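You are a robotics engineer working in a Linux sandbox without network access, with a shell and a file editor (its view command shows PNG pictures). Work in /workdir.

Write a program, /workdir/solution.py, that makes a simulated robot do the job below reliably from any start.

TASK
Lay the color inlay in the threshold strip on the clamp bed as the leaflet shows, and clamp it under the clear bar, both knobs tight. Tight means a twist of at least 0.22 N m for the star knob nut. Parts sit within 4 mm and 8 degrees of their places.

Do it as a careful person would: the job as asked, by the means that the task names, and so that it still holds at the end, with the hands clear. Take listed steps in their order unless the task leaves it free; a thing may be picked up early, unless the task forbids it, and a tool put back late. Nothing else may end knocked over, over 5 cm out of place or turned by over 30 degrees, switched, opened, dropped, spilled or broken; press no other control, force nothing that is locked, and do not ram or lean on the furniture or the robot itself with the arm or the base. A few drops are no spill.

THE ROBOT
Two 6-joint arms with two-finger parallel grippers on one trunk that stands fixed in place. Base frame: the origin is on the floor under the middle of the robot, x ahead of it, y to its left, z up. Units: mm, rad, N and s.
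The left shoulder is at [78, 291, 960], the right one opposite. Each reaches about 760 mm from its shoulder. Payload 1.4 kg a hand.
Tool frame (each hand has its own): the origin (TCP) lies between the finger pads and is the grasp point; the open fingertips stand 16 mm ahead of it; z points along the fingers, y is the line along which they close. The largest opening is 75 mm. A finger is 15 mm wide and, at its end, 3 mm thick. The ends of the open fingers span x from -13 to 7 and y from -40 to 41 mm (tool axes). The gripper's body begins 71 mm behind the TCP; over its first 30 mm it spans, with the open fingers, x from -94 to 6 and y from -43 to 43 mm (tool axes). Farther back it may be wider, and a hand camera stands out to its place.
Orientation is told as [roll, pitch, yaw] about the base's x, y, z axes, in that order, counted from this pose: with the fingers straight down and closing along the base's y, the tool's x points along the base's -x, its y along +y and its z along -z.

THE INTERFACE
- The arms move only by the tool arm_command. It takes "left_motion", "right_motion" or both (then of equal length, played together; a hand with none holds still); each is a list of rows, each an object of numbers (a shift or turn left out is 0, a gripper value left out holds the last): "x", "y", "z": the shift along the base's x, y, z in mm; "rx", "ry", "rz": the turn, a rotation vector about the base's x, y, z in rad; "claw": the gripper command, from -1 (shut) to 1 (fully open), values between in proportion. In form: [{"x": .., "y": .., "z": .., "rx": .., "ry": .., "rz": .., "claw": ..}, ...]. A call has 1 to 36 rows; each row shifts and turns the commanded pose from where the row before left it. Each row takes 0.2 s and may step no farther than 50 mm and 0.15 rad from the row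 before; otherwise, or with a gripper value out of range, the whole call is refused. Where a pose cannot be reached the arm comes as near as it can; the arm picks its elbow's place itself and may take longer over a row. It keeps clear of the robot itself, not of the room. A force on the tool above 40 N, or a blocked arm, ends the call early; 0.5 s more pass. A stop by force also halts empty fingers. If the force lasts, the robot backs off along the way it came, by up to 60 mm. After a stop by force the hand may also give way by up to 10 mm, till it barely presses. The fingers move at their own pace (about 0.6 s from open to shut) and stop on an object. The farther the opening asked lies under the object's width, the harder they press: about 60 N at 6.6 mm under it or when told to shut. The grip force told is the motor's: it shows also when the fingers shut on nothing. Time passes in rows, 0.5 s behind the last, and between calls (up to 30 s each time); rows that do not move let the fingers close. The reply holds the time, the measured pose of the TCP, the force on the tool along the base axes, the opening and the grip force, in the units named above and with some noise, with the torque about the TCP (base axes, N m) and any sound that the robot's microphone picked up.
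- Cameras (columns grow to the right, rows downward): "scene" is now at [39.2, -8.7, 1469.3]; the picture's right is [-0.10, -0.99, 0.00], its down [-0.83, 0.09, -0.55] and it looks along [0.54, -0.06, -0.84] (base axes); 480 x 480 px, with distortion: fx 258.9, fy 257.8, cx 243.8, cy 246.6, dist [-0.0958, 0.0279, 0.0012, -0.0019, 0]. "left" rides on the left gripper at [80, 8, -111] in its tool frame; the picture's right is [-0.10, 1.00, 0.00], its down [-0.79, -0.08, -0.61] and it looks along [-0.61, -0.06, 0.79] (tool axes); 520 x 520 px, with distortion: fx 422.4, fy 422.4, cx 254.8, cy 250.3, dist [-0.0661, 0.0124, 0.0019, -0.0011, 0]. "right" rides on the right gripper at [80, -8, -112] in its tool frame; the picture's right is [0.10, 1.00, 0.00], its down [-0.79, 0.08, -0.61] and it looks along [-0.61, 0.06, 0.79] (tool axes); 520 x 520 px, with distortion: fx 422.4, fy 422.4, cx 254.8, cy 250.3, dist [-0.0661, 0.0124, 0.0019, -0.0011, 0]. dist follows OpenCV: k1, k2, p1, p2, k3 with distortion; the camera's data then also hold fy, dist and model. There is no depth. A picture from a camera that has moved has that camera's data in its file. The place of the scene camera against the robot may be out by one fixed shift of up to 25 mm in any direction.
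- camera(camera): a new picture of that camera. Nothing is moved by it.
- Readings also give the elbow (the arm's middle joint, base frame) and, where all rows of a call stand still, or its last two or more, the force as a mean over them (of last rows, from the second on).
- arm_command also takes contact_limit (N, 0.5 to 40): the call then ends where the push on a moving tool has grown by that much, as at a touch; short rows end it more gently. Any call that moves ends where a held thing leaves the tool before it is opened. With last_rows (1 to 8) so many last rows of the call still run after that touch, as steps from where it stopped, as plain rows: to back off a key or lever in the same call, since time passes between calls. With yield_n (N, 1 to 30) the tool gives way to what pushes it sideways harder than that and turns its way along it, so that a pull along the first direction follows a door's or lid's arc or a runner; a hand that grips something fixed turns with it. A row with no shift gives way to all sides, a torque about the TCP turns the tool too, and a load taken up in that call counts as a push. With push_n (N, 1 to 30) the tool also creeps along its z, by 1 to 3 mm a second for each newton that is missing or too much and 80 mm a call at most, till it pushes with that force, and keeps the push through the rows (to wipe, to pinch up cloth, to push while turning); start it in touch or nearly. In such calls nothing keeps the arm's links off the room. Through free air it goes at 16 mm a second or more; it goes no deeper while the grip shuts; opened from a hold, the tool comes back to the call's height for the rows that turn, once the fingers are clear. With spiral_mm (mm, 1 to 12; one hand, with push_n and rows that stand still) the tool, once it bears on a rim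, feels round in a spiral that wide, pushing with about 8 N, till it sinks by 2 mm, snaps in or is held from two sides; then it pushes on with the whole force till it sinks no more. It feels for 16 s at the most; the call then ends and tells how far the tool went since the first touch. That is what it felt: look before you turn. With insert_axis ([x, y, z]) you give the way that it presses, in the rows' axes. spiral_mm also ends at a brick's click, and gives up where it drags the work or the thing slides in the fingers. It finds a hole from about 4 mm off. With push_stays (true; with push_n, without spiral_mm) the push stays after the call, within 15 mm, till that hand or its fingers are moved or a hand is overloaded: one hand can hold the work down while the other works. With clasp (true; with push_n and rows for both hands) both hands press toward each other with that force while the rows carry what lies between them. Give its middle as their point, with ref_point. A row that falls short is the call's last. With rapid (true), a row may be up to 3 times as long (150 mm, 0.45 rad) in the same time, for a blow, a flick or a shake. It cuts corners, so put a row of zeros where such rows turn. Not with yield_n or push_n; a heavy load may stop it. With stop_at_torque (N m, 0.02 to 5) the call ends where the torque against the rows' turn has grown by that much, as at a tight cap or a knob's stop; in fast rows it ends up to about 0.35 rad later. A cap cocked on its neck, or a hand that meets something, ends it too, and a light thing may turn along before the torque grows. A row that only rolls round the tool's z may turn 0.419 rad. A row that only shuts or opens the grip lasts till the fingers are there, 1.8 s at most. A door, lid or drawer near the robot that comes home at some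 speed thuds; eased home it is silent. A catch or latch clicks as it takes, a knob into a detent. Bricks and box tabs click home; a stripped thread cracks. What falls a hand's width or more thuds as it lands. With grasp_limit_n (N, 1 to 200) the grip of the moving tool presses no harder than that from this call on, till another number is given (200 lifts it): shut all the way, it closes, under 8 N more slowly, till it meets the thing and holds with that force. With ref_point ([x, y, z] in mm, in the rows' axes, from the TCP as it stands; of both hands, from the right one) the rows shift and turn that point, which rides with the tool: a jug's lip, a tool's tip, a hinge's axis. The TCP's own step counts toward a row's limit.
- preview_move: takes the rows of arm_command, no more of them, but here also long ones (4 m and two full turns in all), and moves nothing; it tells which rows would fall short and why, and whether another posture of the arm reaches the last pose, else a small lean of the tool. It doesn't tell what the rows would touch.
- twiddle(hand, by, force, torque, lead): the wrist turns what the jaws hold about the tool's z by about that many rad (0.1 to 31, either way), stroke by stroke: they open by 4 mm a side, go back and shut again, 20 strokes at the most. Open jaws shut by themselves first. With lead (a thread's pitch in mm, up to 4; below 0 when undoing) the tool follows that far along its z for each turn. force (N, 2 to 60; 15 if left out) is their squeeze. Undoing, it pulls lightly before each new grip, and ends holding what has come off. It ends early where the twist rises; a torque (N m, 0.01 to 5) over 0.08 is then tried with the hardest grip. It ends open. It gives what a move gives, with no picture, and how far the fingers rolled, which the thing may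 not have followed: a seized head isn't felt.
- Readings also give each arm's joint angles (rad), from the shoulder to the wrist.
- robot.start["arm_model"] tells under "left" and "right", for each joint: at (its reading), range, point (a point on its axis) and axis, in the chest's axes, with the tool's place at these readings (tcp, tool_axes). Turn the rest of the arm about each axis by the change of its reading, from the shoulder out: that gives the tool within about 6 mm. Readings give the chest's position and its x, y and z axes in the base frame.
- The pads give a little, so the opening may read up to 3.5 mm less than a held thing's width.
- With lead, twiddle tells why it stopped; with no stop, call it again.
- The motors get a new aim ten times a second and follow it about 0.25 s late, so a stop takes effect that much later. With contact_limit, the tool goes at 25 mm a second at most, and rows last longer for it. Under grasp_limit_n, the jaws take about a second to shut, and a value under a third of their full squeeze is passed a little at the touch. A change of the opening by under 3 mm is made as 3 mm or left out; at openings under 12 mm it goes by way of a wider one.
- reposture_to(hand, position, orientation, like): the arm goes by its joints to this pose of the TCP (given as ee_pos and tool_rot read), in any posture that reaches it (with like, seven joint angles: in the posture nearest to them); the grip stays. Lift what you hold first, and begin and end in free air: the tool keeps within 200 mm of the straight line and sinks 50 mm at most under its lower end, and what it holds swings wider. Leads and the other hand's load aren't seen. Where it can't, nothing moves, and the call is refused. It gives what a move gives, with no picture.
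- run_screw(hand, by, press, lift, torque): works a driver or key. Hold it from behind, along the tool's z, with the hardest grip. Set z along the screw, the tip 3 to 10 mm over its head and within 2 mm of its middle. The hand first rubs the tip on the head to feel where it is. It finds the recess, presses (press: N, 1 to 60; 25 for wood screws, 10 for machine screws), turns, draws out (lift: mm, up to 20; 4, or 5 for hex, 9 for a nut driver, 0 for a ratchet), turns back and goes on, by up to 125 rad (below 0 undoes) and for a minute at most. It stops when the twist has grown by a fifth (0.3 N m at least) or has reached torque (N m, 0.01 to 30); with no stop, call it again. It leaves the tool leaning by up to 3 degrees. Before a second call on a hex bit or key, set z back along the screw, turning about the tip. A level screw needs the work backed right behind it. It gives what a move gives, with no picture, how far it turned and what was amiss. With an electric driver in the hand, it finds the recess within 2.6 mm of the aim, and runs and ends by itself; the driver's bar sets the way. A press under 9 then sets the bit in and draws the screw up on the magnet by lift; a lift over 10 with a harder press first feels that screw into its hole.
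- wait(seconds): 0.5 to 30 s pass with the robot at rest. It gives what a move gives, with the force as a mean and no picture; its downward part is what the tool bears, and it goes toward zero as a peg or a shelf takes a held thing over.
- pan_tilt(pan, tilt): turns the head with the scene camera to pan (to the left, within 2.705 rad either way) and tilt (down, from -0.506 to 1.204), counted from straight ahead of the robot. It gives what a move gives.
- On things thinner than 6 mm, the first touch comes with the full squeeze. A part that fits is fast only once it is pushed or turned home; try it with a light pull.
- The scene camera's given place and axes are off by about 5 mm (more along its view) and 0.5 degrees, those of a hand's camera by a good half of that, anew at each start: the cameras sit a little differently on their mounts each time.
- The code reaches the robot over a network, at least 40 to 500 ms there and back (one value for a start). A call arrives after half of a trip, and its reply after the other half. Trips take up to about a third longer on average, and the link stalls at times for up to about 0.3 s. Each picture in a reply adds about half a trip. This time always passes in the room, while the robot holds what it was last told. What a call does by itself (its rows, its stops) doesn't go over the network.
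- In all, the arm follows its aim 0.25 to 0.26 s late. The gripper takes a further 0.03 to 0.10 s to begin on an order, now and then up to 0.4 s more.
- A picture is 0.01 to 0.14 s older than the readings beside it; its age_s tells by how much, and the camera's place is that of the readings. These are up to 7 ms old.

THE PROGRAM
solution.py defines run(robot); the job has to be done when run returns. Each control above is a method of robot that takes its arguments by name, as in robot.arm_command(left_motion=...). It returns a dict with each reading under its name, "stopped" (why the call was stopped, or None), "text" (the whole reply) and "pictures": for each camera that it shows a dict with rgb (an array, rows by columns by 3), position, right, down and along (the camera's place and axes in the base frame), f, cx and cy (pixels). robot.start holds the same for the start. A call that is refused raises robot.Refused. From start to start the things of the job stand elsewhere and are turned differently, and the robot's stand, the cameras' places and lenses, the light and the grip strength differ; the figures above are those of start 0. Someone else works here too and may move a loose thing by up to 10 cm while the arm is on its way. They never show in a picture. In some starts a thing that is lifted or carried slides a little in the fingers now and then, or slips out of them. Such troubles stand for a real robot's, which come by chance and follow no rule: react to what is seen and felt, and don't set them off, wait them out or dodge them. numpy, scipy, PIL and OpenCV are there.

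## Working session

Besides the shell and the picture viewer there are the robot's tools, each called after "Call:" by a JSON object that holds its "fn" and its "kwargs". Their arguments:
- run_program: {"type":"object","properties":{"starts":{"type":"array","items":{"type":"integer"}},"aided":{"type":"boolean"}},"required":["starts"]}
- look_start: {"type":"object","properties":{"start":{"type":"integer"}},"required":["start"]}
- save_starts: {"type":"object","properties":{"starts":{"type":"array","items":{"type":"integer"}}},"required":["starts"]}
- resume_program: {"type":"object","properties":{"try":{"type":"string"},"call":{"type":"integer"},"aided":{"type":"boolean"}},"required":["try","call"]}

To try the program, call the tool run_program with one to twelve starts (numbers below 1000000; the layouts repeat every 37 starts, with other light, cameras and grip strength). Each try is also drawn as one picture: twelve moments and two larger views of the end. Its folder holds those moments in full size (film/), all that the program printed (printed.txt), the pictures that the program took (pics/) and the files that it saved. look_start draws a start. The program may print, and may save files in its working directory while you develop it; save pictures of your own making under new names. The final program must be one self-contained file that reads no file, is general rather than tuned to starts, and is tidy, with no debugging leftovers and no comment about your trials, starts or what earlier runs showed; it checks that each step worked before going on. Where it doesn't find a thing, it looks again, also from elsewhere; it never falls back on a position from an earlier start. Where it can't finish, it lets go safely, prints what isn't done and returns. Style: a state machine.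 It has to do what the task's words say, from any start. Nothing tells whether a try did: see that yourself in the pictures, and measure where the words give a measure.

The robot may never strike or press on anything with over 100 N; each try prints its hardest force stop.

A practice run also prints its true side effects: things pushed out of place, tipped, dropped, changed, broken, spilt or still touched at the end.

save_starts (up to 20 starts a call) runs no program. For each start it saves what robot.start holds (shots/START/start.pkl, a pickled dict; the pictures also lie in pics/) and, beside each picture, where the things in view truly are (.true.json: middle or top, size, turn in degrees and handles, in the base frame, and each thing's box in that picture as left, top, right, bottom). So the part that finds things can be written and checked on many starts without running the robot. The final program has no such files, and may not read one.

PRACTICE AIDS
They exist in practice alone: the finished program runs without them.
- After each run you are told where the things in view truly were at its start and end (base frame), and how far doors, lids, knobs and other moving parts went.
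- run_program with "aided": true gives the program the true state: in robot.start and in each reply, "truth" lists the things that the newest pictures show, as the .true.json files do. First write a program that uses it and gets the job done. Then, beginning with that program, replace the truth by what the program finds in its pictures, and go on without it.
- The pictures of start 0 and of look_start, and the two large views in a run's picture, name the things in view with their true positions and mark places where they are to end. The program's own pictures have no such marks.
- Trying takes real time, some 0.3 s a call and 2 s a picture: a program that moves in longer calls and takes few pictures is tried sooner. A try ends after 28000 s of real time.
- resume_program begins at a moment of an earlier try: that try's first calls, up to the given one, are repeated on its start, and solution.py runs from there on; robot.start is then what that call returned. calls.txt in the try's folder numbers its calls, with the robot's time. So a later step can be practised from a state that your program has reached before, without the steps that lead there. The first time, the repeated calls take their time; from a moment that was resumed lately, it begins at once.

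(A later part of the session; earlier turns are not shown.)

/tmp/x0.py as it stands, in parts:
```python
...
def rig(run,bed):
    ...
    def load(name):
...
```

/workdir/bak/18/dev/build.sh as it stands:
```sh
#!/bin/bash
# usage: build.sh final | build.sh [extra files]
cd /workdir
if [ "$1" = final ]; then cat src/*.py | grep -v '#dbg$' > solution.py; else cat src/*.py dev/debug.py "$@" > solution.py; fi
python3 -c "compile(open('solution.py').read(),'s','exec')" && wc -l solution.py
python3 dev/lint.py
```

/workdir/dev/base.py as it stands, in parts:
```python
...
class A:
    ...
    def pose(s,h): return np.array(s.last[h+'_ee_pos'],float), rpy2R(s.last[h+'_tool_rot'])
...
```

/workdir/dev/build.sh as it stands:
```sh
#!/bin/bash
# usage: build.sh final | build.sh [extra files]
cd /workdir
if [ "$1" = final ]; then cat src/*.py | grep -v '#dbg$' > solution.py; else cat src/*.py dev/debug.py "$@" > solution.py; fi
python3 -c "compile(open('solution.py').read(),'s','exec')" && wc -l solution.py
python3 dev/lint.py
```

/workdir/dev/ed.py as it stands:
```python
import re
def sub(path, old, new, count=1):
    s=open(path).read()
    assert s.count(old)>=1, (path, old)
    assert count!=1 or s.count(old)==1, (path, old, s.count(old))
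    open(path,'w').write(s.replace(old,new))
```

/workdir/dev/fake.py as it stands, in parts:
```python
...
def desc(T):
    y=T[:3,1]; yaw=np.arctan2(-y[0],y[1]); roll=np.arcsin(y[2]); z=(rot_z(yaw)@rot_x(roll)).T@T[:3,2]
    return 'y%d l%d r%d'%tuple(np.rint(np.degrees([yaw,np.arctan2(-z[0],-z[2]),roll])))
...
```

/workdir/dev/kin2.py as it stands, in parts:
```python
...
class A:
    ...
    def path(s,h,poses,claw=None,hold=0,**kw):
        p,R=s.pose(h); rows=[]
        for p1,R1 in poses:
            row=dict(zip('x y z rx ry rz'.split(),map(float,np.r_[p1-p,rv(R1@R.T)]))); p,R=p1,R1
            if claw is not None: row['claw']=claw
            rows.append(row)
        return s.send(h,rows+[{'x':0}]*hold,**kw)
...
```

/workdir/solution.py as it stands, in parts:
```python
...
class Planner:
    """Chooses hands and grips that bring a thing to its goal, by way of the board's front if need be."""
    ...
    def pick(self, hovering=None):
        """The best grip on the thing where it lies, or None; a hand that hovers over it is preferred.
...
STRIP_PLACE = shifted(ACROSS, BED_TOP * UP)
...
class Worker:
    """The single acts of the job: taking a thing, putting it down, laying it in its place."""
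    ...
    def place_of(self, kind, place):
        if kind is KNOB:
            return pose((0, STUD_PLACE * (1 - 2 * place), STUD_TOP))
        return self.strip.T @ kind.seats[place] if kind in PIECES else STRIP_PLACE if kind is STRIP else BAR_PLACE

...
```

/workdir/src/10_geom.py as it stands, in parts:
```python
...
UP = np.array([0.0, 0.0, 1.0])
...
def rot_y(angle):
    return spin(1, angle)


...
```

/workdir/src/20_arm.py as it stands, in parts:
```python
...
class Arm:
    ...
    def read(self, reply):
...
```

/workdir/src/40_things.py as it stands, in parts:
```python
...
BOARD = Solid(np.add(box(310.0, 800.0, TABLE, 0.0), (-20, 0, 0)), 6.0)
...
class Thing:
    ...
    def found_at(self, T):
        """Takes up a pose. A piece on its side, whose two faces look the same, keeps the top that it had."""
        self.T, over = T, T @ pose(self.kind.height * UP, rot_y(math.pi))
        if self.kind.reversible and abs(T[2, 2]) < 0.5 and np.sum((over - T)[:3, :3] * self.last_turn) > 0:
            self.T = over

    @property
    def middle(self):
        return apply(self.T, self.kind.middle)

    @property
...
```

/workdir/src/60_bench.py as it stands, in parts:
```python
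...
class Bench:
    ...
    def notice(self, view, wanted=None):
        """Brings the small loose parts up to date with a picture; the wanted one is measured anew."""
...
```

View /tmp/s305.png

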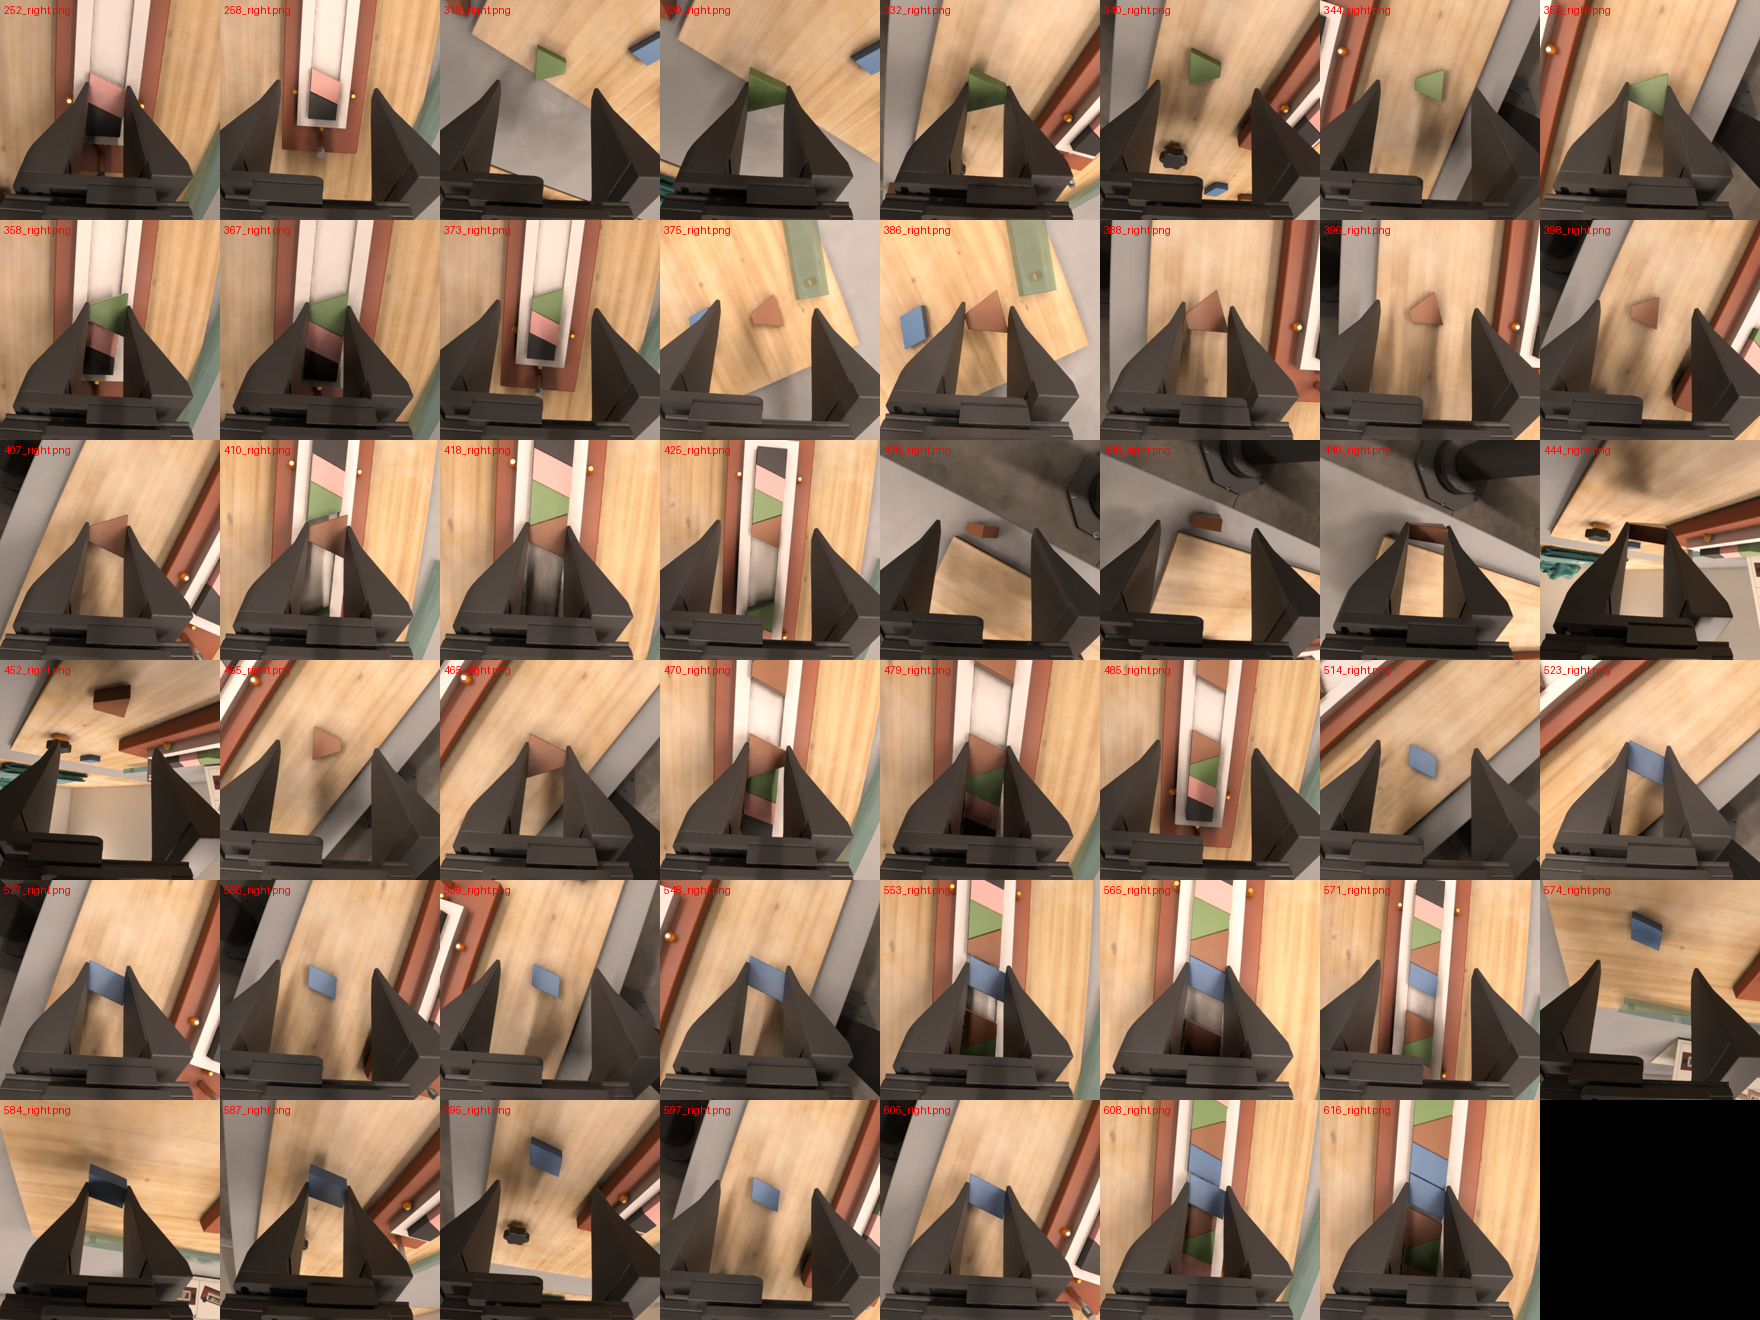

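```bash
cd /workdir; grep -n "reversible\|found_at\|last_turn" src/*.py; sed -n 40,94p src/40_things.py; ls shots | head -50 | tr '\n' ' '
```

```text
src/40_things.py:61:        self.edged, self.reversible = solids, False
src/40_things.py:91:        reversible = far[0] == -far[1] and near[0] == -near[1]
src/40_things.py:93:        super().__init__(colour + " piece", colour, [solid], [-UP, *[UP] * (not reversible), *sides], period, jaws, 14)
src/40_things.py:94:        self.reversible = reversible
src/40_things.py:146:        self.seat, self.gap, self.tried, self.last_turn = np.eye(4), 0.0, [], np.zeros((3, 3))
src/40_things.py:150:            self.last_place, self.last_turn = self.middle, self.T[:3, :3]
src/40_things.py:153:    def found_at(self, T):
src/40_things.py:156:        if self.kind.reversible and abs(T[2, 2]) < 0.5 and np.sum((over - T)[:3, :3] * self.last_turn) > 0:
src/60_bench.py:342:                    thing.found_at(T)
    "blue": (-0.36, 0.46, -0.26),
}
SHADES = np.array([(0.15, -0.2, -0.85), (0.02, -0.03, -0.85)])
HUE_WEIGHTS = np.array([1.0, 1.0, 0.3])


Jaw = collections.namedtuple("Jaw", "axis centre half_height shifts skews fit_to_lay")


class Kind:
    """The shape and colour of a loose part, the ways in which it can lie and the ways to grip it."""

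    def __init__(self, name, colour, solids, downs, period, jaws, force):
        self.name, self.colour, self.solids, self.period = name, colour, solids, period
        self.jaws, self.force = jaws, force
        self.corners = np.vstack([solid.corners for solid in solids])
        self.height = self.corners[:, 2].max()
        self.radius = np.linalg.norm(self.corners[:, :2], axis=1).max()
        self.long, self.middle = self.radius > 50, self.height / 2 * UP
        self.rim = np.vstack([self.corners, *(solid.points for solid in solids)])
        self.surface = np.vstack([self.corners[::1 + len(self.corners) // 20], self.rim[len(self.corners)::3]])
        self.edged, self.reversible = solids, False
        turns = np.cross(downs, -UP) + (1e-9, 0, 0)
        self.rests = rot_exp(unit(turns) * np.arccos(unit(downs) @ -UP)[:, None])
        ups = self.rests[:, 2]
        self.crowns = self.middle + 0.9 * ups * (ups @ (self.corners - self.middle).T).max(axis=1, keepdims=True)

    def likeness(self, colours, wood):
        """From 0 to 1, how well the colours suit some face of this kind."""
        off, misfits = (hues(colours) - wood - HUES[self.colour]) * HUE_WEIGHTS, []
        for shade in SHADES * HUE_WEIGHTS:
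            depth = np.clip(off @ shade / (shade @ shade), -0.2, 1.3)
            misfits.append(((off - depth[..., None] * shade) ** 2).sum(-1))
        return np.exp(-(np.minimum(*misfits) / 0.17 ** 2) ** 2)


class Piece(Kind):
    def __init__(self, colour, middle, far, near):
        half, level = PIECE_WIDTH / 2, PIECE_HEIGHT / 2
        outline = np.array([(far[0], half), (far[1], half), (near[1], -half), (near[0], -half)], float)
        outline[:, 0] += JOINT * np.array([1, -1, -1, 1])
        sides = unit((np.roll(outline, -1, axis=0) - outline) @ [(0, 1, 0), (-1, 0, 0)])
        period = math.pi if far[0] == -near[1] else math.tau
        centre = np.r_[max(far[0], near[0]) + min(far[1], near[1]), 0, 2 * level] / 2
        jaws = [Jaw(sides[0], centre, level, (-2.5, 0, 2.5), (0, 12, -12, 22, -22), True),
                Jaw(UP, centre, 12, (0,), (0, 15, -15, 30, -30), False)]
        # Slanted sides would squeeze out of a grip, unless one pad lies flat and the other on the corner opposite.
        for k in (1,) if period == math.pi else (1, 3):
            depths = (outline[k] - outline) @ sides[k, :2]
            across = np.r_[outline[depths.argmax()], 0] + depths.max() / 2 * sides[k]
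            jaws.append(Jaw(sides[k], 0.8 * across * (period > math.pi) + level * UP, level, (0,), (0, 12, -12), False))
        reversible = far[0] == -far[1] and near[0] == -near[1]
        solid = Solid(prism(outline, 0, PIECE_HEIGHT), 3.0)
        super().__init__(colour + " piece", colour, [solid], [-UP, *[UP] * (not reversible), *sides], period, jaws, 14)
        self.reversible = reversible
0 1 10 11 12 13 14 15 16 17 18 19 2 3 4 5 6 7 8 9 
```

```bash
cd /workdir && python3 - <<'EOF'
import glob,json,os
seen=set()
for d in sorted(glob.glob('shots/*'),key=lambda d:int(os.path.basename(d)) if os.path.basename(d).isdigit() else -1):
    fs=glob.glob(d+'/**/*.true.json',recursive=True)
    things=[]
    for f in fs:
        j=json.load(open(f)); things+= j if isinstance(j,list) else j.get('things',[])
    board=[t for t in things if 'board' in t['name'] or 'clamp bed' in t['name']]
    for t in things:
        if 'inlay piece' in t['name'] and abs(t.get('tilt',0))>35:
            k=(os.path.basename(d),t['name'],tuple(t['centre']))
            if k in seen: continue
            seen.add(k); print(os.path.basename(d),{a:b for a,b in t.items() if a!='box'},[(b['name'][-5:],b['centre']) for b in board][:1])
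EOF
```

```text
3 {'name': 'brown inlay piece', 'centre': [663.0, -234.0, 754.0], 'size': [36.0, 30.0, 13.0], 'yaw': 70.0, 'tilt': 37, 'foot_top_z': [740.0, 768.0]} []
6 {'name': 'black inlay piece', 'centre': [505.0, 448.0, 755.0], 'size': [30.0, 30.0, 13.0], 'yaw': 33.0, 'tilt': 90, 'foot_top_z': [740.0, 770.0]} []
9 {'name': 'brown inlay piece', 'centre': [372.0, -395.0, 751.0], 'size': [36.0, 30.0, 13.0], 'yaw': 107.0, 'tilt': 90, 'foot_top_z': [729.0, 773.0]} [('board', [547.0, -20.0, 746.0])]
10 {'name': 'blue inlay piece', 'centre': [381.0, -411.0, 752.0], 'size': [36.0, 30.0, 13.0], 'yaw': 38.0, 'tilt': 44, 'foot_top_z': [732.0, 772.0]} [('board', [547.0, -20.0, 746.0])]
15 {'name': 'brown inlay piece', 'centre': [329.0, -208.0, 752.0], 'size': [36.0, 30.0, 13.0], 'yaw': 43.0, 'tilt': 42, 'foot_top_z': [732.0, 771.0]} [('p bed', [517.0, 30.0, 782.0])]
```

```bash
cd /workdir && python3 - <<'EOF'
exec(open('dev/ed.py').read())
sub('src/40_things.py','''keeps the top that it had."""
        self.T, over = T, T @ pose(self.kind.height * UP, rot_y(math.pi))
        if self.kind.reversible and abs(T[2, 2]) < 0.5 and np.sum((over - T)[:3, :3] * self.last_turn) > 0:
''','''keeps the top that it had.

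        One that is first seen so beside the board is taken to have tipped over its edge, with the top outward.
        """
        self.T, over = T, T @ pose(self.kind.height * UP, rot_y(math.pi))
        outward = self.middle - np.clip(self.middle, BOARD.corners.min(axis=0), BOARD.corners.max(axis=0))
        likely = self.last_turn if self.last_turn.any() else np.outer(outward, UP)
        if self.kind.reversible and abs(T[2, 2]) < 0.5 and np.sum((over - T)[:3, :3] * likely) > 0:
''')
EOF
grep -n "^BOARD" src/*.py; sed -n 290,385p src/60_bench.py; grep -n "thing.T = \|thing.T, " src/*.py; cat /tmp/x0.py
```

```text
src/40_things.py:7:BOARD_HEIGHT, TABLE = 752.0, -12.0
src/40_things.py:19:BOARD = Solid(np.add(box(310.0, 800.0, TABLE, 0.0), (-20, 0, 0)), 6.0)
src/55_find.py:5:BOARD_LOW, BOARD_HIGH = np.array([-175.0, -400.0]), np.array([135.0, 400.0])
        if busy:
            hand = apply(busy.tool, hand_points(busy, busy.opening)[len(finger_points(0)):])
            usable &= ~Solid(hand, 1e3).hides(point, eyes, 15)
            cost += 1.5 * abs(sight @ np.cross(UP, busy.tool[:3, 1])) + 12 * np.maximum(slants - 0.95, 0)
            obstacles.append(self.hull(busy, 45))
        for some in np.array_split(np.argsort(cost + 1e3 * ~usable)[:usable.sum()], 1 + usable.sum() // 40):
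            if len(some) and len(clear := some[clearance(poses[some], points, obstacles) > 25]):
                return poses[clear[0]]
        return None

    def look_at(self, arm, point, away, yaw=None, slant=0.0):
        T = self.vantage(arm, np.array(point, float), away, yaw, slant)
        if T is None:
            return None
        self.use(arm)
        self.travel(arm, T)
        return self.look(arm)

    def notice(self, view, wanted=None):
        """Brings the small loose parts up to date with a picture; the wanted one is measured anew."""
        if view.wood is None:
            return
        spots, eye = seeds(view), view.T[:3, 3]
        loose = [thing for thing in self.things if not thing.kind.long and not thing.laid
                 and thing not in (arm.held for arm in self.arms)]

        def shows_at(thing, colour, pixel, within):
            body = [(solid, thing.T) for solid in thing.kind.solids]
            behind = view.on_level([pixel], TABLE)
            return thing.kind.colour == colour and not unhidden(behind, eye, body, within, 0.0)[0]

        def is_known(colour, pixel):
            return any(shows_at(thing, colour, pixel, 1) for thing in self.things if thing.T is not None)

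        for thing in (thing for thing in loose if thing.T is not None):
            plain = unit(eye - thing.middle)[2] > 0.6 and self.shows_whole(view, thing.kind, thing.T, [thing])
            if thing is wanted or plain and not any(shows_at(thing, *spot, 15) for spot in spots):
                thing.forget()
        moved = [thing for thing in loose if thing.T is None and thing.last_place is not None]
        spots += [(thing.kind.colour, pixel) for thing in moved
                  if view.is_free(pixel := view.project(thing.last_place + 5 * UP))]
        for on_board in (True, False):
            missing = [thing for thing in loose if thing.T is None]
            found = [self.identify(view, colour, pixel, on_board, alike) for colour, pixel in spots
                     if (alike := [thing for thing in missing if thing.kind.colour == colour])
                     and not is_known(colour, pixel) and self.in_sight(view, view.on_level([pixel], 6))[0] == on_board]
            for _, kind, T in sorted(filter(None, found), key=lambda match: -match[0]):
                middle = apply(T, kind.middle)
                alike = [thing for thing in missing if thing.T is None and thing.kind is kind]
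                if alike and not is_known(kind.colour, view.project(middle)):
                    ways = [np.linalg.norm(thing.last_place - middle) if thing in moved else 150 for thing in alike]
                    thing = alike[np.argmin(ways)]
                    thing.found_at(T)
                    log("  found", kind.name, _, thing.middle, np.degrees(heading(T)), np.degrees(tilt(T)))  #dbg

    def identify(self, view, colour, pixel, on_board, missing):
        """The worth, kind and pose of what shows at the pixel, or None. Only a moved thing can be on the bed."""
        found = []
        by_bed = clearance(pose(view.on_level([pixel], 25)[0]), np.zeros((1, 3)), [(BED, np.eye(4))]) < 20
        for kind in (*PIECES, KNOB):
            if kind.colour != colour or all(thing.laid for thing in self.all_of(kind)):
                continue
            if on_board:
                worth, share, T = match(view, kind, pixel)
                sure = worth > 5 and share > 0.62 and self.shows_whole(view, kind, T)
                found.append((worth + 1.5, kind, T, sure))
            if by_bed and any(thing.kind is kind and thing.last_place is not None for thing in missing):
                relief = Relief([(BED, np.eye(4)), *self.bodies([thing for thing in self.things if not thing.laid])])
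                worth, share, T = match_perched(view, kind, pixel, relief, self.covers())
                sure = worth > 8 and share > 0.72 and self.shows_whole(view, kind, T, self.things)
                found.append((worth, kind, T, sure))
        *best, sure = max(found, key=lambda match: match[0], default=[False])
        return best if sure else None

    def shows_whole(self, view, kind, T, without=()):
        near = np.linalg.norm(T[:3, 3] - view.T[:3, 3]) < 500
        return near and self.in_sight(view, apply(T, kind.surface), without).mean() > 0.9

    def search(self, things, near=None, views=(), rounds=3):
        """Looks over the bench, outward from near and from ever other sides, till the things are found."""
        views = list(views)
        if near is not None and near[2] > BED_TOP:
            for away, yaw, slant in ((230, 0.0, 0.2), (210, 1.2, 0.5), (210, -1.2, 0.5)):
                if any(thing.T is None and not thing.kind.long for thing in things):
                    if view := self.look_at(self.nearest_arm(near), (*near[:2], BED_TOP + 15), away, yaw, slant):
                        self.notice(view)
        xs, ys = grid(np.arange(-200, 221, 30), np.arange(-480, 481, 30))
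        cells = np.c_[xs, ys, 0 * xs + 3.0]
        left_out = [(TUB, np.eye(4))] + [(BED, np.eye(4))] * (near is None)
        cells = cells[clearance(pose(cells), np.zeros((1, 3)), left_out) > 12]
        surround = np.array([(0, 0, 0), (22, 0, 0), (-22, 0, 0), (0, 22, 0), (0, -22, 0)])
        order = np.hypot(*((cells - (near if near is not None else (-20, 0, 0)))[:, :2] * (1, 0.6)).T)
        for away, slant, turn in ((400, 0.15, 0.0), (300, 0.45, 0.9), (260, 0.2, -0.9))[:rounds]:
            unseen, counted = np.ones(len(cells), bool), len(views) if turn else 0
            while True:
                for view in views[counted:]:
src/60_bench.py:325:            plain = unit(eye - thing.middle)[2] > 0.6 and self.shows_whole(view, thing.kind, thing.T, [thing])
src/60_bench.py:392:                            thing.T = match_slab(recent, thing.kind, self.covers())
src/70_plan.py:53:    cloud = apply(thing.T, kind.rim[::2])
src/70_plan.py:69:        level = pose(apply(thing.T, jaw.centre + np.outer(shift, (1, 0, 0))), rot_z(yaw + skew) @ rot_x(roll))
src/80_work.py:41:        kind, before, covers = thing.kind, thing.T, self.bench.covers([thing])
src/80_work.py:45:            thing.T = refit_slab([view], kind, before, covers, 14, 0.6)
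src/80_work.py:51:                thing.T = old.T
src/80_work.py:115:        thing.T, arm.in_hand = fit.T, inverse(arm.tool) @ fit.T
src/80_work.py:214:            log("  ends", apply(inverse(goal) @ thing.T, ends).ravel())  #dbg
src/80_work.py:215:            return apply(thing.T, ends)[:, 2].max() - goal[2, 3]
src/80_work.py:223:            log("  over", show(offset(thing.T, goal)))  #dbg
src/80_work.py:231:                    thing.T = STRIP_PLACE if thing is self.strip else goal
src/80_work.py:265:        room = clearance(shifted(thing.T, ways + 2 * UP), thing.kind.surface, obstacles) - 0.05 * ways[:, 0]
src/80_work.py:266:        top = apply(thing.T, thing.kind.crowns[(thing.kind.rests[:, 2] @ thing.T[2, :3]).argmax()])
exec(open('dev/fake.py').read())
def rig(run,bed):
    b=fake_bench(1)
    for t in b.things: t.T=None
    for a in b.arms:
        a.opening=75.; a.model.base=inverse(pose([*bed,752])); a.cor=None
        a.mount=find_mount(a,loadpic(f'runs/{run}/pics/000_{a.name}'))[0]
    def load(name):
        arm=b.arms[name.endswith('right')]
        v=View(loadpic(f'runs/{run}/pics/'+name)); hide_fingers(v,arm); v.T=arm.model.base@v.told
        to=np.eye(6); to[:3,3:]=np.cross(np.eye(3),v.T[:3,3]); doubt=to@spread(12,12,12,.06,.06,.06)@to.T
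        if arm.cor is None:
            fit=b.search_bed(v,arm.name,np.eye(4),doubt); arm.cor=inverse(v.T)@inverse(fit.T)@v.T
        v.T=v.T@arm.cor
        for k in (16,64): fit=b.follow_bed(v,arm.name,doubt/k); v.T=inverse(fit.T)@v.T
        b.weigh_light(v,arm.name); v.info=(name,round(fit.share,2),fit.count); return v
    return b,load
```

```bash
cd /workdir && dev/build.sh >/dev/null; cat dev/fake.py; sed -n '/^class Planner/,$p' src/70_plan.py
cat > /tmp/x5.py <<'EOF'
exec(open('/tmp/x0.py').read())
b,load=rig('058_start305',(567,-20))
for n in ('026','029','032','034','037','039','042','045'):
    v=load(n+'_right'); b.notice(v); print(v.info)
for t in b.things:
    if t.T is not None and t.kind.colour=='brown': print(t.middle, t.T[:3,2])
EOF
timeout 100 python3 /tmp/x5.py
```

```text
exec(open('/workdir/dev/lib.py').read())
QUIET[0]=True
_v=loadviews('/workdir/runs/009_start0'); MOUNTS={x.name:x.d['mount'] for x in _v[1:]}
KN={'star':KNOB,'grooved':STRIP,'clear':BAR,**{p.colour:p for p in PIECES}}
def fake_bench(s):
    class R: start=pickle.load(open(f'/workdir/shots/{s}/start.pkl','rb'))
    b=Bench(R)
    for a in b.arms: a.mount=MOUNTS[a.name]; a.model=Calibration(a.side,inverse(pose([*BEDS[s],752])))
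    for t in truth(s):
        n=t['name'].split()[0]
        if n not in KN: continue
        k=KN[n]; th=[x for x in b.all_of(k) if x.T is None][0]
        yaw=np.radians(t['yaw']+(180 if n in('brown','green','black') else 0))
        if t['tilt']<60: T,_=lyings(k,t['p']*[1,1,0],[0],[yaw],degrees(3,46,1))
        else: T,_=lyings(k,t['p']*[1,1,0],range(1,len(k.rests)),yaw+degrees(-30,30,3),[])
        sc=np.array([abs(np.degrees(tilt(x))-t['tilt'])+abs(apply(x,k.middle)[2]-t['p'][2]) for x in T])
        th.T=T[sc.argmin()]
    return b
def desc(T):
    y=T[:3,1]; yaw=np.arctan2(-y[0],y[1]); roll=np.arcsin(y[2]); z=(rot_z(yaw)@rot_x(roll)).T@T[:3,2]
    return 'y%d l%d r%d'%tuple(np.rint(np.degrees([yaw,np.arctan2(-z[0],-z[2]),roll])))
def snap_bench(run,call):
    s=int(run.split('start')[1]); b=fake_bench(s%37 if s%37<20 else 0)
    with open(f'/workdir/runs/{run}/snaps.pkl','rb') as f:
        while True:
            n,d=pickle.load(f)
            if n==call: break
    b.bed_redness,b.light=d["red"],d.get("light") or {k:(w,w@TINT-0.02,240.) for k,w in d["wood"].items()}
    for t,x in zip(b.things,d["things"]): t.__dict__.update(x)
    for a,x in zip(b.arms,d["arms"]):
        a.model.__dict__.update(x["model"]); a.lag.__dict__.update(x["lag"]); a.__dict__.update(x["own"]); a.held=None if x["held"] is None else b.things[x["held"]]
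    return b
class Planner:
    """Chooses hands and grips that bring a thing to its goal, by way of the board's front if need be."""

    def __init__(self, bench, thing, goal):
        self.bench, self.thing, self.kind, self.goal = bench, thing, thing.kind, goal
        turn = math.radians(15) if self.kind is KNOB else self.kind.period
        self.goals = goal @ pose(R=rot_z(np.arange(0, math.tau - 0.1, turn)))
        self.onward = None

    def laying(self, arm, in_hand):
        """For each pose of the thing in the hand: the cost of laying it down at the goal, and which goal that is.

        A grip that is only planned should leave some spare for how it will really turn out.
        """
        poses, spare = self.goals[:, None] @ inverse(in_hand), float(arm.held is None)
        cost = posture_cost(arm, poses, 0.04 + 0.025 * spare) + 2 * spare * ~arm.model.joints(poses, 0.1)[1]
        if self.kind is KNOB:
            cost = np.minimum(worst_within(cost, 8), worst_within(cost, 5) + 2.5)
        cost[~arm.model.joints(shifted(poses, 45 * UP), 0.02 + 0.05 * spare)[1]] = np.inf
        cost[:, abs(inverse(in_hand)[:, 0, 3]) > 100 - 8 * spare] = np.inf
        if self.kind in PIECES:
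            cost[:, apply(inverse(in_hand), [HEEL])[:, 0, 2] < 7 + 3 * spare] = np.inf
        width = 2 * self.kind.corners[:, 1].max()
        if self.kind is KNOB:
            width = min(2 * abs(apply(in_hand[0], self.kind.rim)[:, 1]).max(), 40)
        neighbours = [thing for thing in self.bench.inlaid() if thing is not self.thing and self.kind in PIECES]
        can = np.isfinite(cost)
        if can.any():
            obstacles = self.bench.obstacles([self.thing, *neighbours])
            cost[can] += room_cost(hand_room(arm, poses[can], width + 6, obstacles), spare - 1)
            cost[can] += 0.5 * np.maximum(16 - clearance(poses[can], camera_points(arm), STUD_ROOM), 0)
        if neighbours and can.any():
            bodies = [(thing.kind.solids[0], thing.T) for thing in neighbours]
            cost[can] += 0.8 * np.clip(0.5 - clearance(poses[can], finger_points(PIECE_WIDTH - 4), bodies), 0, 2.5)
            cost[can] += room_cost(hand_room(arm, poses[can], PIECE_WIDTH + 6, bodies))
        return cost.min(axis=0), self.goals[cost.argmin(axis=0)]

    def stage_places(self):
        """Free places at the board's front, and the cost of going on from each at each heading."""
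        yaws = degrees(0, 345, 15)
        poses = pose(np.array(STAGE)[:, None], rot_z(yaws))
        room = clearance(poses, self.kind.surface + 2 * UP, self.bench.bodies([self.thing]) + [(BED, np.eye(4))])
        cost = np.where(room > 14, np.maximum(45 - room, 0) / 15, np.inf)
        cost[off_board(apply(poses, self.kind.corners)).max(axis=-1) > -3] = np.inf
        if self.onward is None:
            upright = Thing(self.kind)
            upright.T = np.eye(4)
            options, self.onward = grips(upright), np.full(cost.shape, 8.0)
            use = options.fit_to_lay & (options.T[:, 2, 2] < -0.8) & (options.cost < 1.2)
            for arm in self.bench.arms:
                laying = self.laying(arm, inverse(options.T[use]) @ options.swung[use])[0] + options.cost[use]
                for k in cheapest(laying, 24):
                    self.onward = np.minimum(self.onward, laying[k] + posture_cost(arm, poses @ options.T[use][k]))
        return cost + self.onward

    def staging(self, arm, in_hand):
        """For each pose of the thing in the hand: the cost of putting it down at the front, and the hand's pose."""
        places = self.stage_places()
        attitudes = attitude(*grid(degrees(-180, 165, 15), degrees(-42, 42, 14), degrees(-45, 45, 15)))
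        best_cost, best_pose = np.full(len(in_hand), np.inf), np.zeros_like(in_hand)
        R = attitudes[:, None] @ in_hand[:, :3, :3]
        tip = np.arccos(np.clip(R[..., 2, 2], -1, 1))
        righting = rot_exp(unit(np.cross(R[..., 2], UP)) * np.where(tip < 0.2, tip, 0)[..., None])
        R, hand = righting @ R, righting @ attitudes[:, None]
        tip = np.where(tip < 0.2, 0, tip)
        yaw = np.arctan2(R[..., 1, 0] - R[..., 0, 1], R[..., 0, 0] + R[..., 1, 1])
        turn = np.rint(np.degrees(yaw) / 15).astype(int) % 24
        grip = (R @ (inverse(in_hand)[:, :3, 3] - self.kind.middle)[..., None])[..., 0]
        grip[..., 2] -= lowest(R, self.kind.corners - self.kind.middle)
        fall = np.maximum(1.5 - grip[..., 2] - lowest(hand, finger_points(40)), 0)
        grip[..., 2] += fall
        own = 4 * tip + 6 * logistic(10 * (tip - 0.85)) + 0.3 * fall
        for place in cheapest(places.min(axis=1), 6):
            reach = posture_cost(arm, pose(STAGE[place] + 15 * UP, attitudes))
            cost = own + reach[:, None] + places[place][turn]
            for _ in range(3):
                k, n = cost.argmin(axis=0), np.arange(len(in_hand))
                poses = pose(STAGE[place] + grip[k, n], hand[k, n])
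                total = cost[k, n] - np.where(np.isfinite(cost[k, n]), reach[k], 0) + posture_cost(arm, poses)
                total += room_cost(hand_room(arm, poses, 45, self.bench.obstacles([self.thing])), 0.2)
                better = total < best_cost
                best_cost[better], best_pose[better] = total[better], poses[better]
                cost[k, n] = np.inf
        return best_cost, best_pose

    def swing_cost(self, swung):
        """A long thing that swings in the grip may brush the bed's side or the leaflet's foot, but nothing loose."""
        cost = np.where(clearance(swung, self.kind.surface, self.bench.bodies([self.thing])) > 3, 0, np.inf)
        for solid, most in ((BED_SIDES, 8), (LEAFLET, 30)):
            depth = np.maximum(-clearance(swung, self.kind.rim, [(solid, np.eye(4))]), 0)
            cost += np.where(depth < most, depth / 5, np.inf)
        return np.where(abs(swung - self.thing.T).max(axis=(1, 2)) < 0.01, 0, cost)

    def pick(self, hovering=None):
        """The best grip on the thing where it lies, or None; a hand that hovers over it is preferred.

        The more grips have been tried on it, the less is expected from putting it aside once more.
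        """
        options, plans, candidates = grips(self.thing), [], []
        obstacles, in_hand = self.bench.obstacles([self.thing]), inverse(options.T) @ options.swung
        for arm in self.bench.arms:
            margin = 0.03 if arm is hovering else 0.08
            cost = options.cost + posture_cost(arm, options.T, margin)
            cost[~arm.model.joints(raised(options.T, 45), margin / 2)[1]] = np.inf
            if hovering:
                turn = np.linalg.norm(offset(options.T, arm.tool)[:, 3:], axis=1)
                cost += np.minimum(turn, 1) if arm is hovering else 1
            for tried in self.thing.tried:
                cost += 2.0 * (np.linalg.norm(offset(options.T, tried) * (0.03, 0.03, 0.03, 1, 1, 1), axis=1) < 0.4)
            some = cheapest(cost, 700)
            if len(some):
                cost[some] += room_cost(hand_room(arm, options.T[some], options.opening[some], obstacles))
                if self.kind.long:
                    cost[some] += self.swing_cost(options.swung[some])
                some = some[cheapest(cost[some], 700)]
                candidates.append((arm, some, cost))
                direct = some[options.fit_to_lay[some]][:250]
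                if len(direct):
                    total = cost[direct] + self.laying(arm, in_hand[direct])[0]
                    plans.append((total.min(), arm, direct[total.argmin()]))
        if min([plan[0] for plan in plans], default=np.inf) > 4:
            for arm, some, cost in candidates:
                some = some[:: 1 + len(some) // 90]
                if len(some):
                    total = 2.5 + 0.3 * len(self.thing.tried) + cost[some] + self.staging(arm, in_hand[some])[0]
                    plans.append((total.min(), arm, some[total.argmin()]))
        cost, arm, k = min(plans, key=lambda plan: plan[0], default=(np.inf, None, None))
        return Plan(cost, arm, options.T[k], options.opening[k], options.swung[k]) if np.isfinite(cost) else None
('026_right', 0.97, 300)
('029_right', 0.95, 234)
('032_right', 0.91, 457)
('034_right', 0.94, 254)
('037_right', 0.97, 226)
('039_right', 0.98, 197)
('042_right', 0.97, 129)
('045_right', 0.76, 44)
[  45.6 -320.8    6.1] [-0. -0.  1.]
[-198.3 -370.1    2.8] [-1.  -0.3  0. ]
```

```bash
cd /workdir && cat >> /tmp/x5.py <<'EOF'
t=[t for t in b.things if t.T is not None and t.kind.colour=='brown' and abs(t.T[2,2])<.5][0]
b.things[0].T=STRIP_PLACE; b.things[0].laid=True
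for k in range(2):
    p=Planner(b,t,Worker(b).place_of(t.kind,1)).pick()
    print(t.T[:3,2], p and (p.cost,p.arm.name,desc(p[2])))
    t.T=t.T@pose(t.kind.height*UP,rot_y(math.pi))
EOF
timeout 100 python3 /tmp/x5.py | tail -3; dev/build.sh final; python3 dev/lint.py solution.py u | grep -v "unused def"; awk 'length>120' solution.py | wc -l; mkdir -p bak/19 && cp -r src bak/19/ && cp solution.py bak/19/final_solution.py; diff bak/18/final_solution.py solution.py
```

```text
[-198.3 -370.1    2.8] [-1.  -0.3  0. ]
[-1.  -0.3  0. ] (np.float64(8.806909550775192), 'right', 'y18 l-30 r22')
[ 1.   0.3 -0. ] (np.float64(9.296472262581661), 'right', 'y30 l30 r-22')
2895 solution.py
unused local outside in alike
0
805c805,808
<         """Takes up a pose. A piece on its side, whose two faces look the same, keeps the top that it had."""
---
>         """Takes up a pose. A piece on its side, whose two faces look the same, keeps the top that it had.
> 
>         One that is first seen so beside the board is taken to have tipped over its edge, with the top outward.
>         """
807c810,812
<         if self.kind.reversible and abs(T[2, 2]) < 0.5 and np.sum((over - T)[:3, :3] * self.last_turn) > 0:
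---
>         outward = self.middle - np.clip(self.middle, BOARD.corners.min(axis=0), BOARD.corners.max(axis=0))
>         likely = self.last_turn if self.last_turn.any() else np.outer(outward, UP)
>         if self.kind.reversible and abs(T[2, 2]) < 0.5 and np.sum((over - T)[:3, :3] * likely) > 0:
```

Call:
{"fn": "run_program", "kwargs": {"starts": [342,379,416]}}

```text
start 342: the program ran to its end; ended at 2686 s after 1251 calls; force stops 0; side effects: none; picture: runs/059_start342/film.png
truly, at the start (base frame, mm): grooved threshold strip middle [432.0, -58.0, 758.0], turned -80.0 degrees; blue inlay piece middle [574.0, 330.0, 758.0], turned -115.0 degrees; blue inlay piece middle [543.0, -324.0, 758.0], turned 3.0 degrees; brown inlay piece middle [612.0, -340.0, 758.0], turned 84.0 degrees; brown inlay piece middle [372.0, -395.0, 751.0], turned 107.0 degrees; green inlay piece middle [473.0, -398.0, 758.0], turned 121.0 degrees; green inlay piece middle [431.0, 317.0, 758.0], turned 180.0 degrees; pink inlay piece middle [445.0, 392.0, 754.0], turned 29.0 degrees; pink inlay piece middle [660.0, 315.0, 758.0], turned -128.0 degrees; black inlay piece middle [619.0, 243.0, 758.0], turned -127.0 degrees; black inlay piece middle [437.0, -312.0, 758.0], turned -86.0 degrees; clear pressure bar middle [703.0, -180.0, 758.0], turned -104.0 degrees; star knob nut middle [438.0, 243.0, 763.0], turned -67.0 degrees; star knob nut middle [448.0, -249.0, 763.0], turned 6.0 degrees
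truly, at the end (base frame, mm): grooved threshold strip middle [567.0, -20.0, 778.0], turned -90.0 degrees; blue inlay piece middle [567.0, -9.0, 787.0], turned -91.0 degrees; blue inlay piece middle [567.0, -35.0, 787.0], turned -90.0 degrees; brown inlay piece middle [567.0, 17.0, 787.0], turned 89.0 degrees; brown inlay piece middle [567.0, -58.0, 787.0], turned -90.0 degrees; green inlay piece middle [567.0, -82.0, 787.0], turned -90.0 degrees; green inlay piece middle [567.0, 41.0, 787.0], turned 90.0 degrees; pink inlay piece middle [567.0, -105.0, 787.0], turned -90.0 degrees; pink inlay piece middle [567.0, 64.0, 787.0], turned 90.0 degrees; black inlay piece middle [567.0, 85.0, 787.0], turned 90.0 degrees; black inlay piece middle [567.0, -126.0, 787.0], turned -90.0 degrees; clear pressure bar middle [567.0, -20.0, 799.0], turned -90.0 degrees; star knob nut middle [567.0, 132.0, 817.0], turned 127.0 degrees; star knob nut middle [566.0, -172.0, 817.0], turned -70.0 degrees
The inlay is laid and clamped.

start 379: the program ran to its end; ended at 2560 s after 1253 calls; force stops 0; side effects: none; picture: runs/059_start379/film.png
truly, at the start (base frame, mm): grooved threshold strip middle [432.0, -58.0, 758.0], turned -80.0 degrees; blue inlay piece middle [543.0, -324.0, 758.0], turned 3.0 degrees; brown inlay piece middle [612.0, -340.0, 758.0], turned 84.0 degrees; brown inlay piece middle [372.0, -395.0, 751.0], turned 107.0 degrees; green inlay piece middle [473.0, -398.0, 758.0], turned 121.0 degrees; green inlay piece middle [431.0, 317.0, 758.0], turned 180.0 degrees; pink inlay piece middle [445.0, 392.0, 754.0], turned 29.0 degrees; black inlay piece middle [619.0, 243.0, 758.0], turned -127.0 degrees; black inlay piece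 middle [437.0, -312.0, 758.0], turned -86.0 degrees; clear pressure bar middle [703.0, -180.0, 758.0], turned -104.0 degrees; star knob nut middle [438.0, 243.0, 763.0], turned -67.0 degrees; star knob nut middle [448.0, -249.0, 763.0], turned 6.0 degrees; inlay parts board middle [547.0, -20.0, 746.0], turned -90.0 degrees; inlay clamp bed middle [567.0, -20.0, 782.0], turned -90.0 degrees
truly, at the end (base frame, mm): grooved threshold strip middle [567.0, -20.0, 778.0], turned -90.0 degrees; blue inlay piece middle [566.0, -8.0, 787.0], turned -90.0 degrees; blue inlay piece middle [567.0, -32.0, 787.0], turned -90.0 degrees; brown inlay piece middle [567.0, 17.0, 787.0], turned 90.0 degrees; brown inlay piece middle [567.0, -57.0, 787.0], turned -91.0 degrees; green inlay piece middle [567.0, -81.0, 787.0], turned -90.0 degrees; green inlay piece middle [567.0, 41.0, 787.0], turned 90.0 degrees; pink inlay piece middle [567.0, -105.0, 787.0], turned -90.0 degrees; pink inlay piece middle [567.0, 65.0, 787.0], turned -90.0 degrees; black inlay piece middle [567.0, 85.0, 787.0], turned 90.0 degrees; black inlay piece middle [567.0, -125.0, 787.0], turned -90.0 degrees; clear pressure bar middle [567.0, -21.0, 799.0], turned -90.0 degrees; star knob nut middle [567.0, 132.0, 817.0], turned -113.0 degrees; star knob nut middle [566.0, -172.0, 817.0], turned -64.0 degrees
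The inlay is laid and clamped.

start 416: the program ran to its end; ended at 2623 s after 1238 calls; force stops 0; side effects: none; picture: runs/059_start416/film.png
truly, at the start (base frame, mm): grooved threshold strip middle [432.0, -58.0, 758.0], turned -80.0 degrees; blue inlay piece middle [543.0, -324.0, 758.0], turned 3.0 degrees; brown inlay piece middle [612.0, -340.0, 758.0], turned 84.0 degrees; brown inlay piece middle [372.0, -395.0, 751.0], turned 107.0 degrees; green inlay piece middle [473.0, -398.0, 758.0], turned 121.0 degrees; green inlay piece middle [431.0, 317.0, 758.0], turned 180.0 degrees; pink inlay piece middle [445.0, 392.0, 754.0], turned 29.0 degrees; pink inlay piece middle [660.0, 315.0, 758.0], turned -128.0 degrees; black inlay piece middle [619.0, 243.0, 758.0], turned -127.0 degrees; black inlay piece middle [437.0, -312.0, 758.0], turned -86.0 degrees; clear pressure bar middle [703.0, -180.0, 758.0], turned -104.0 degrees; star knob nut middle [438.0, 243.0, 763.0], turned -67.0 degrees; star knob nut middle [448.0, -249.0, 763.0], turned 6.0 degrees; inlay parts board middle [547.0, -20.0, 746.0], turned -90.0 degrees; inlay clamp bed middle [567.0, -20.0, 782.0], turned -90.0 degrees
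truly, at the end (base frame, mm): grooved threshold strip middle [567.0, -19.0, 778.0], turned -90.0 degrees; blue inlay piece middle [567.0, -8.0, 787.0], turned -90.0 degrees; blue inlay piece middle [566.0, -33.0, 787.0], turned -91.0 degrees; brown inlay piece middle [567.0, 18.0, 787.0], turned 89.0 degrees; brown inlay piece middle [566.0, -57.0, 787.0], turned -90.0 degrees; green inlay piece middle [566.0, -80.0, 787.0], turned -90.0 degrees; green inlay piece middle [567.0, 42.0, 787.0], turned 89.0 degrees; pink inlay piece middle [566.0, -104.0, 787.0], turned -90.0 degrees; pink inlay piece middle [567.0, 66.0, 787.0], turned 90.0 degrees; black inlay piece middle [568.0, 86.0, 787.0], turned 90.0 degrees; black inlay piece middle [566.0, -125.0, 787.0], turned -90.0 degrees; clear pressure bar middle [568.0, -21.0, 799.0], turned -90.0 degrees; star knob nut middle [567.0, 132.0, 817.0], turned -113.0 degrees; star knob nut middle [566.0, -172.0, 817.0], turned -51.0 degrees
The inlay is laid and clamped.
```

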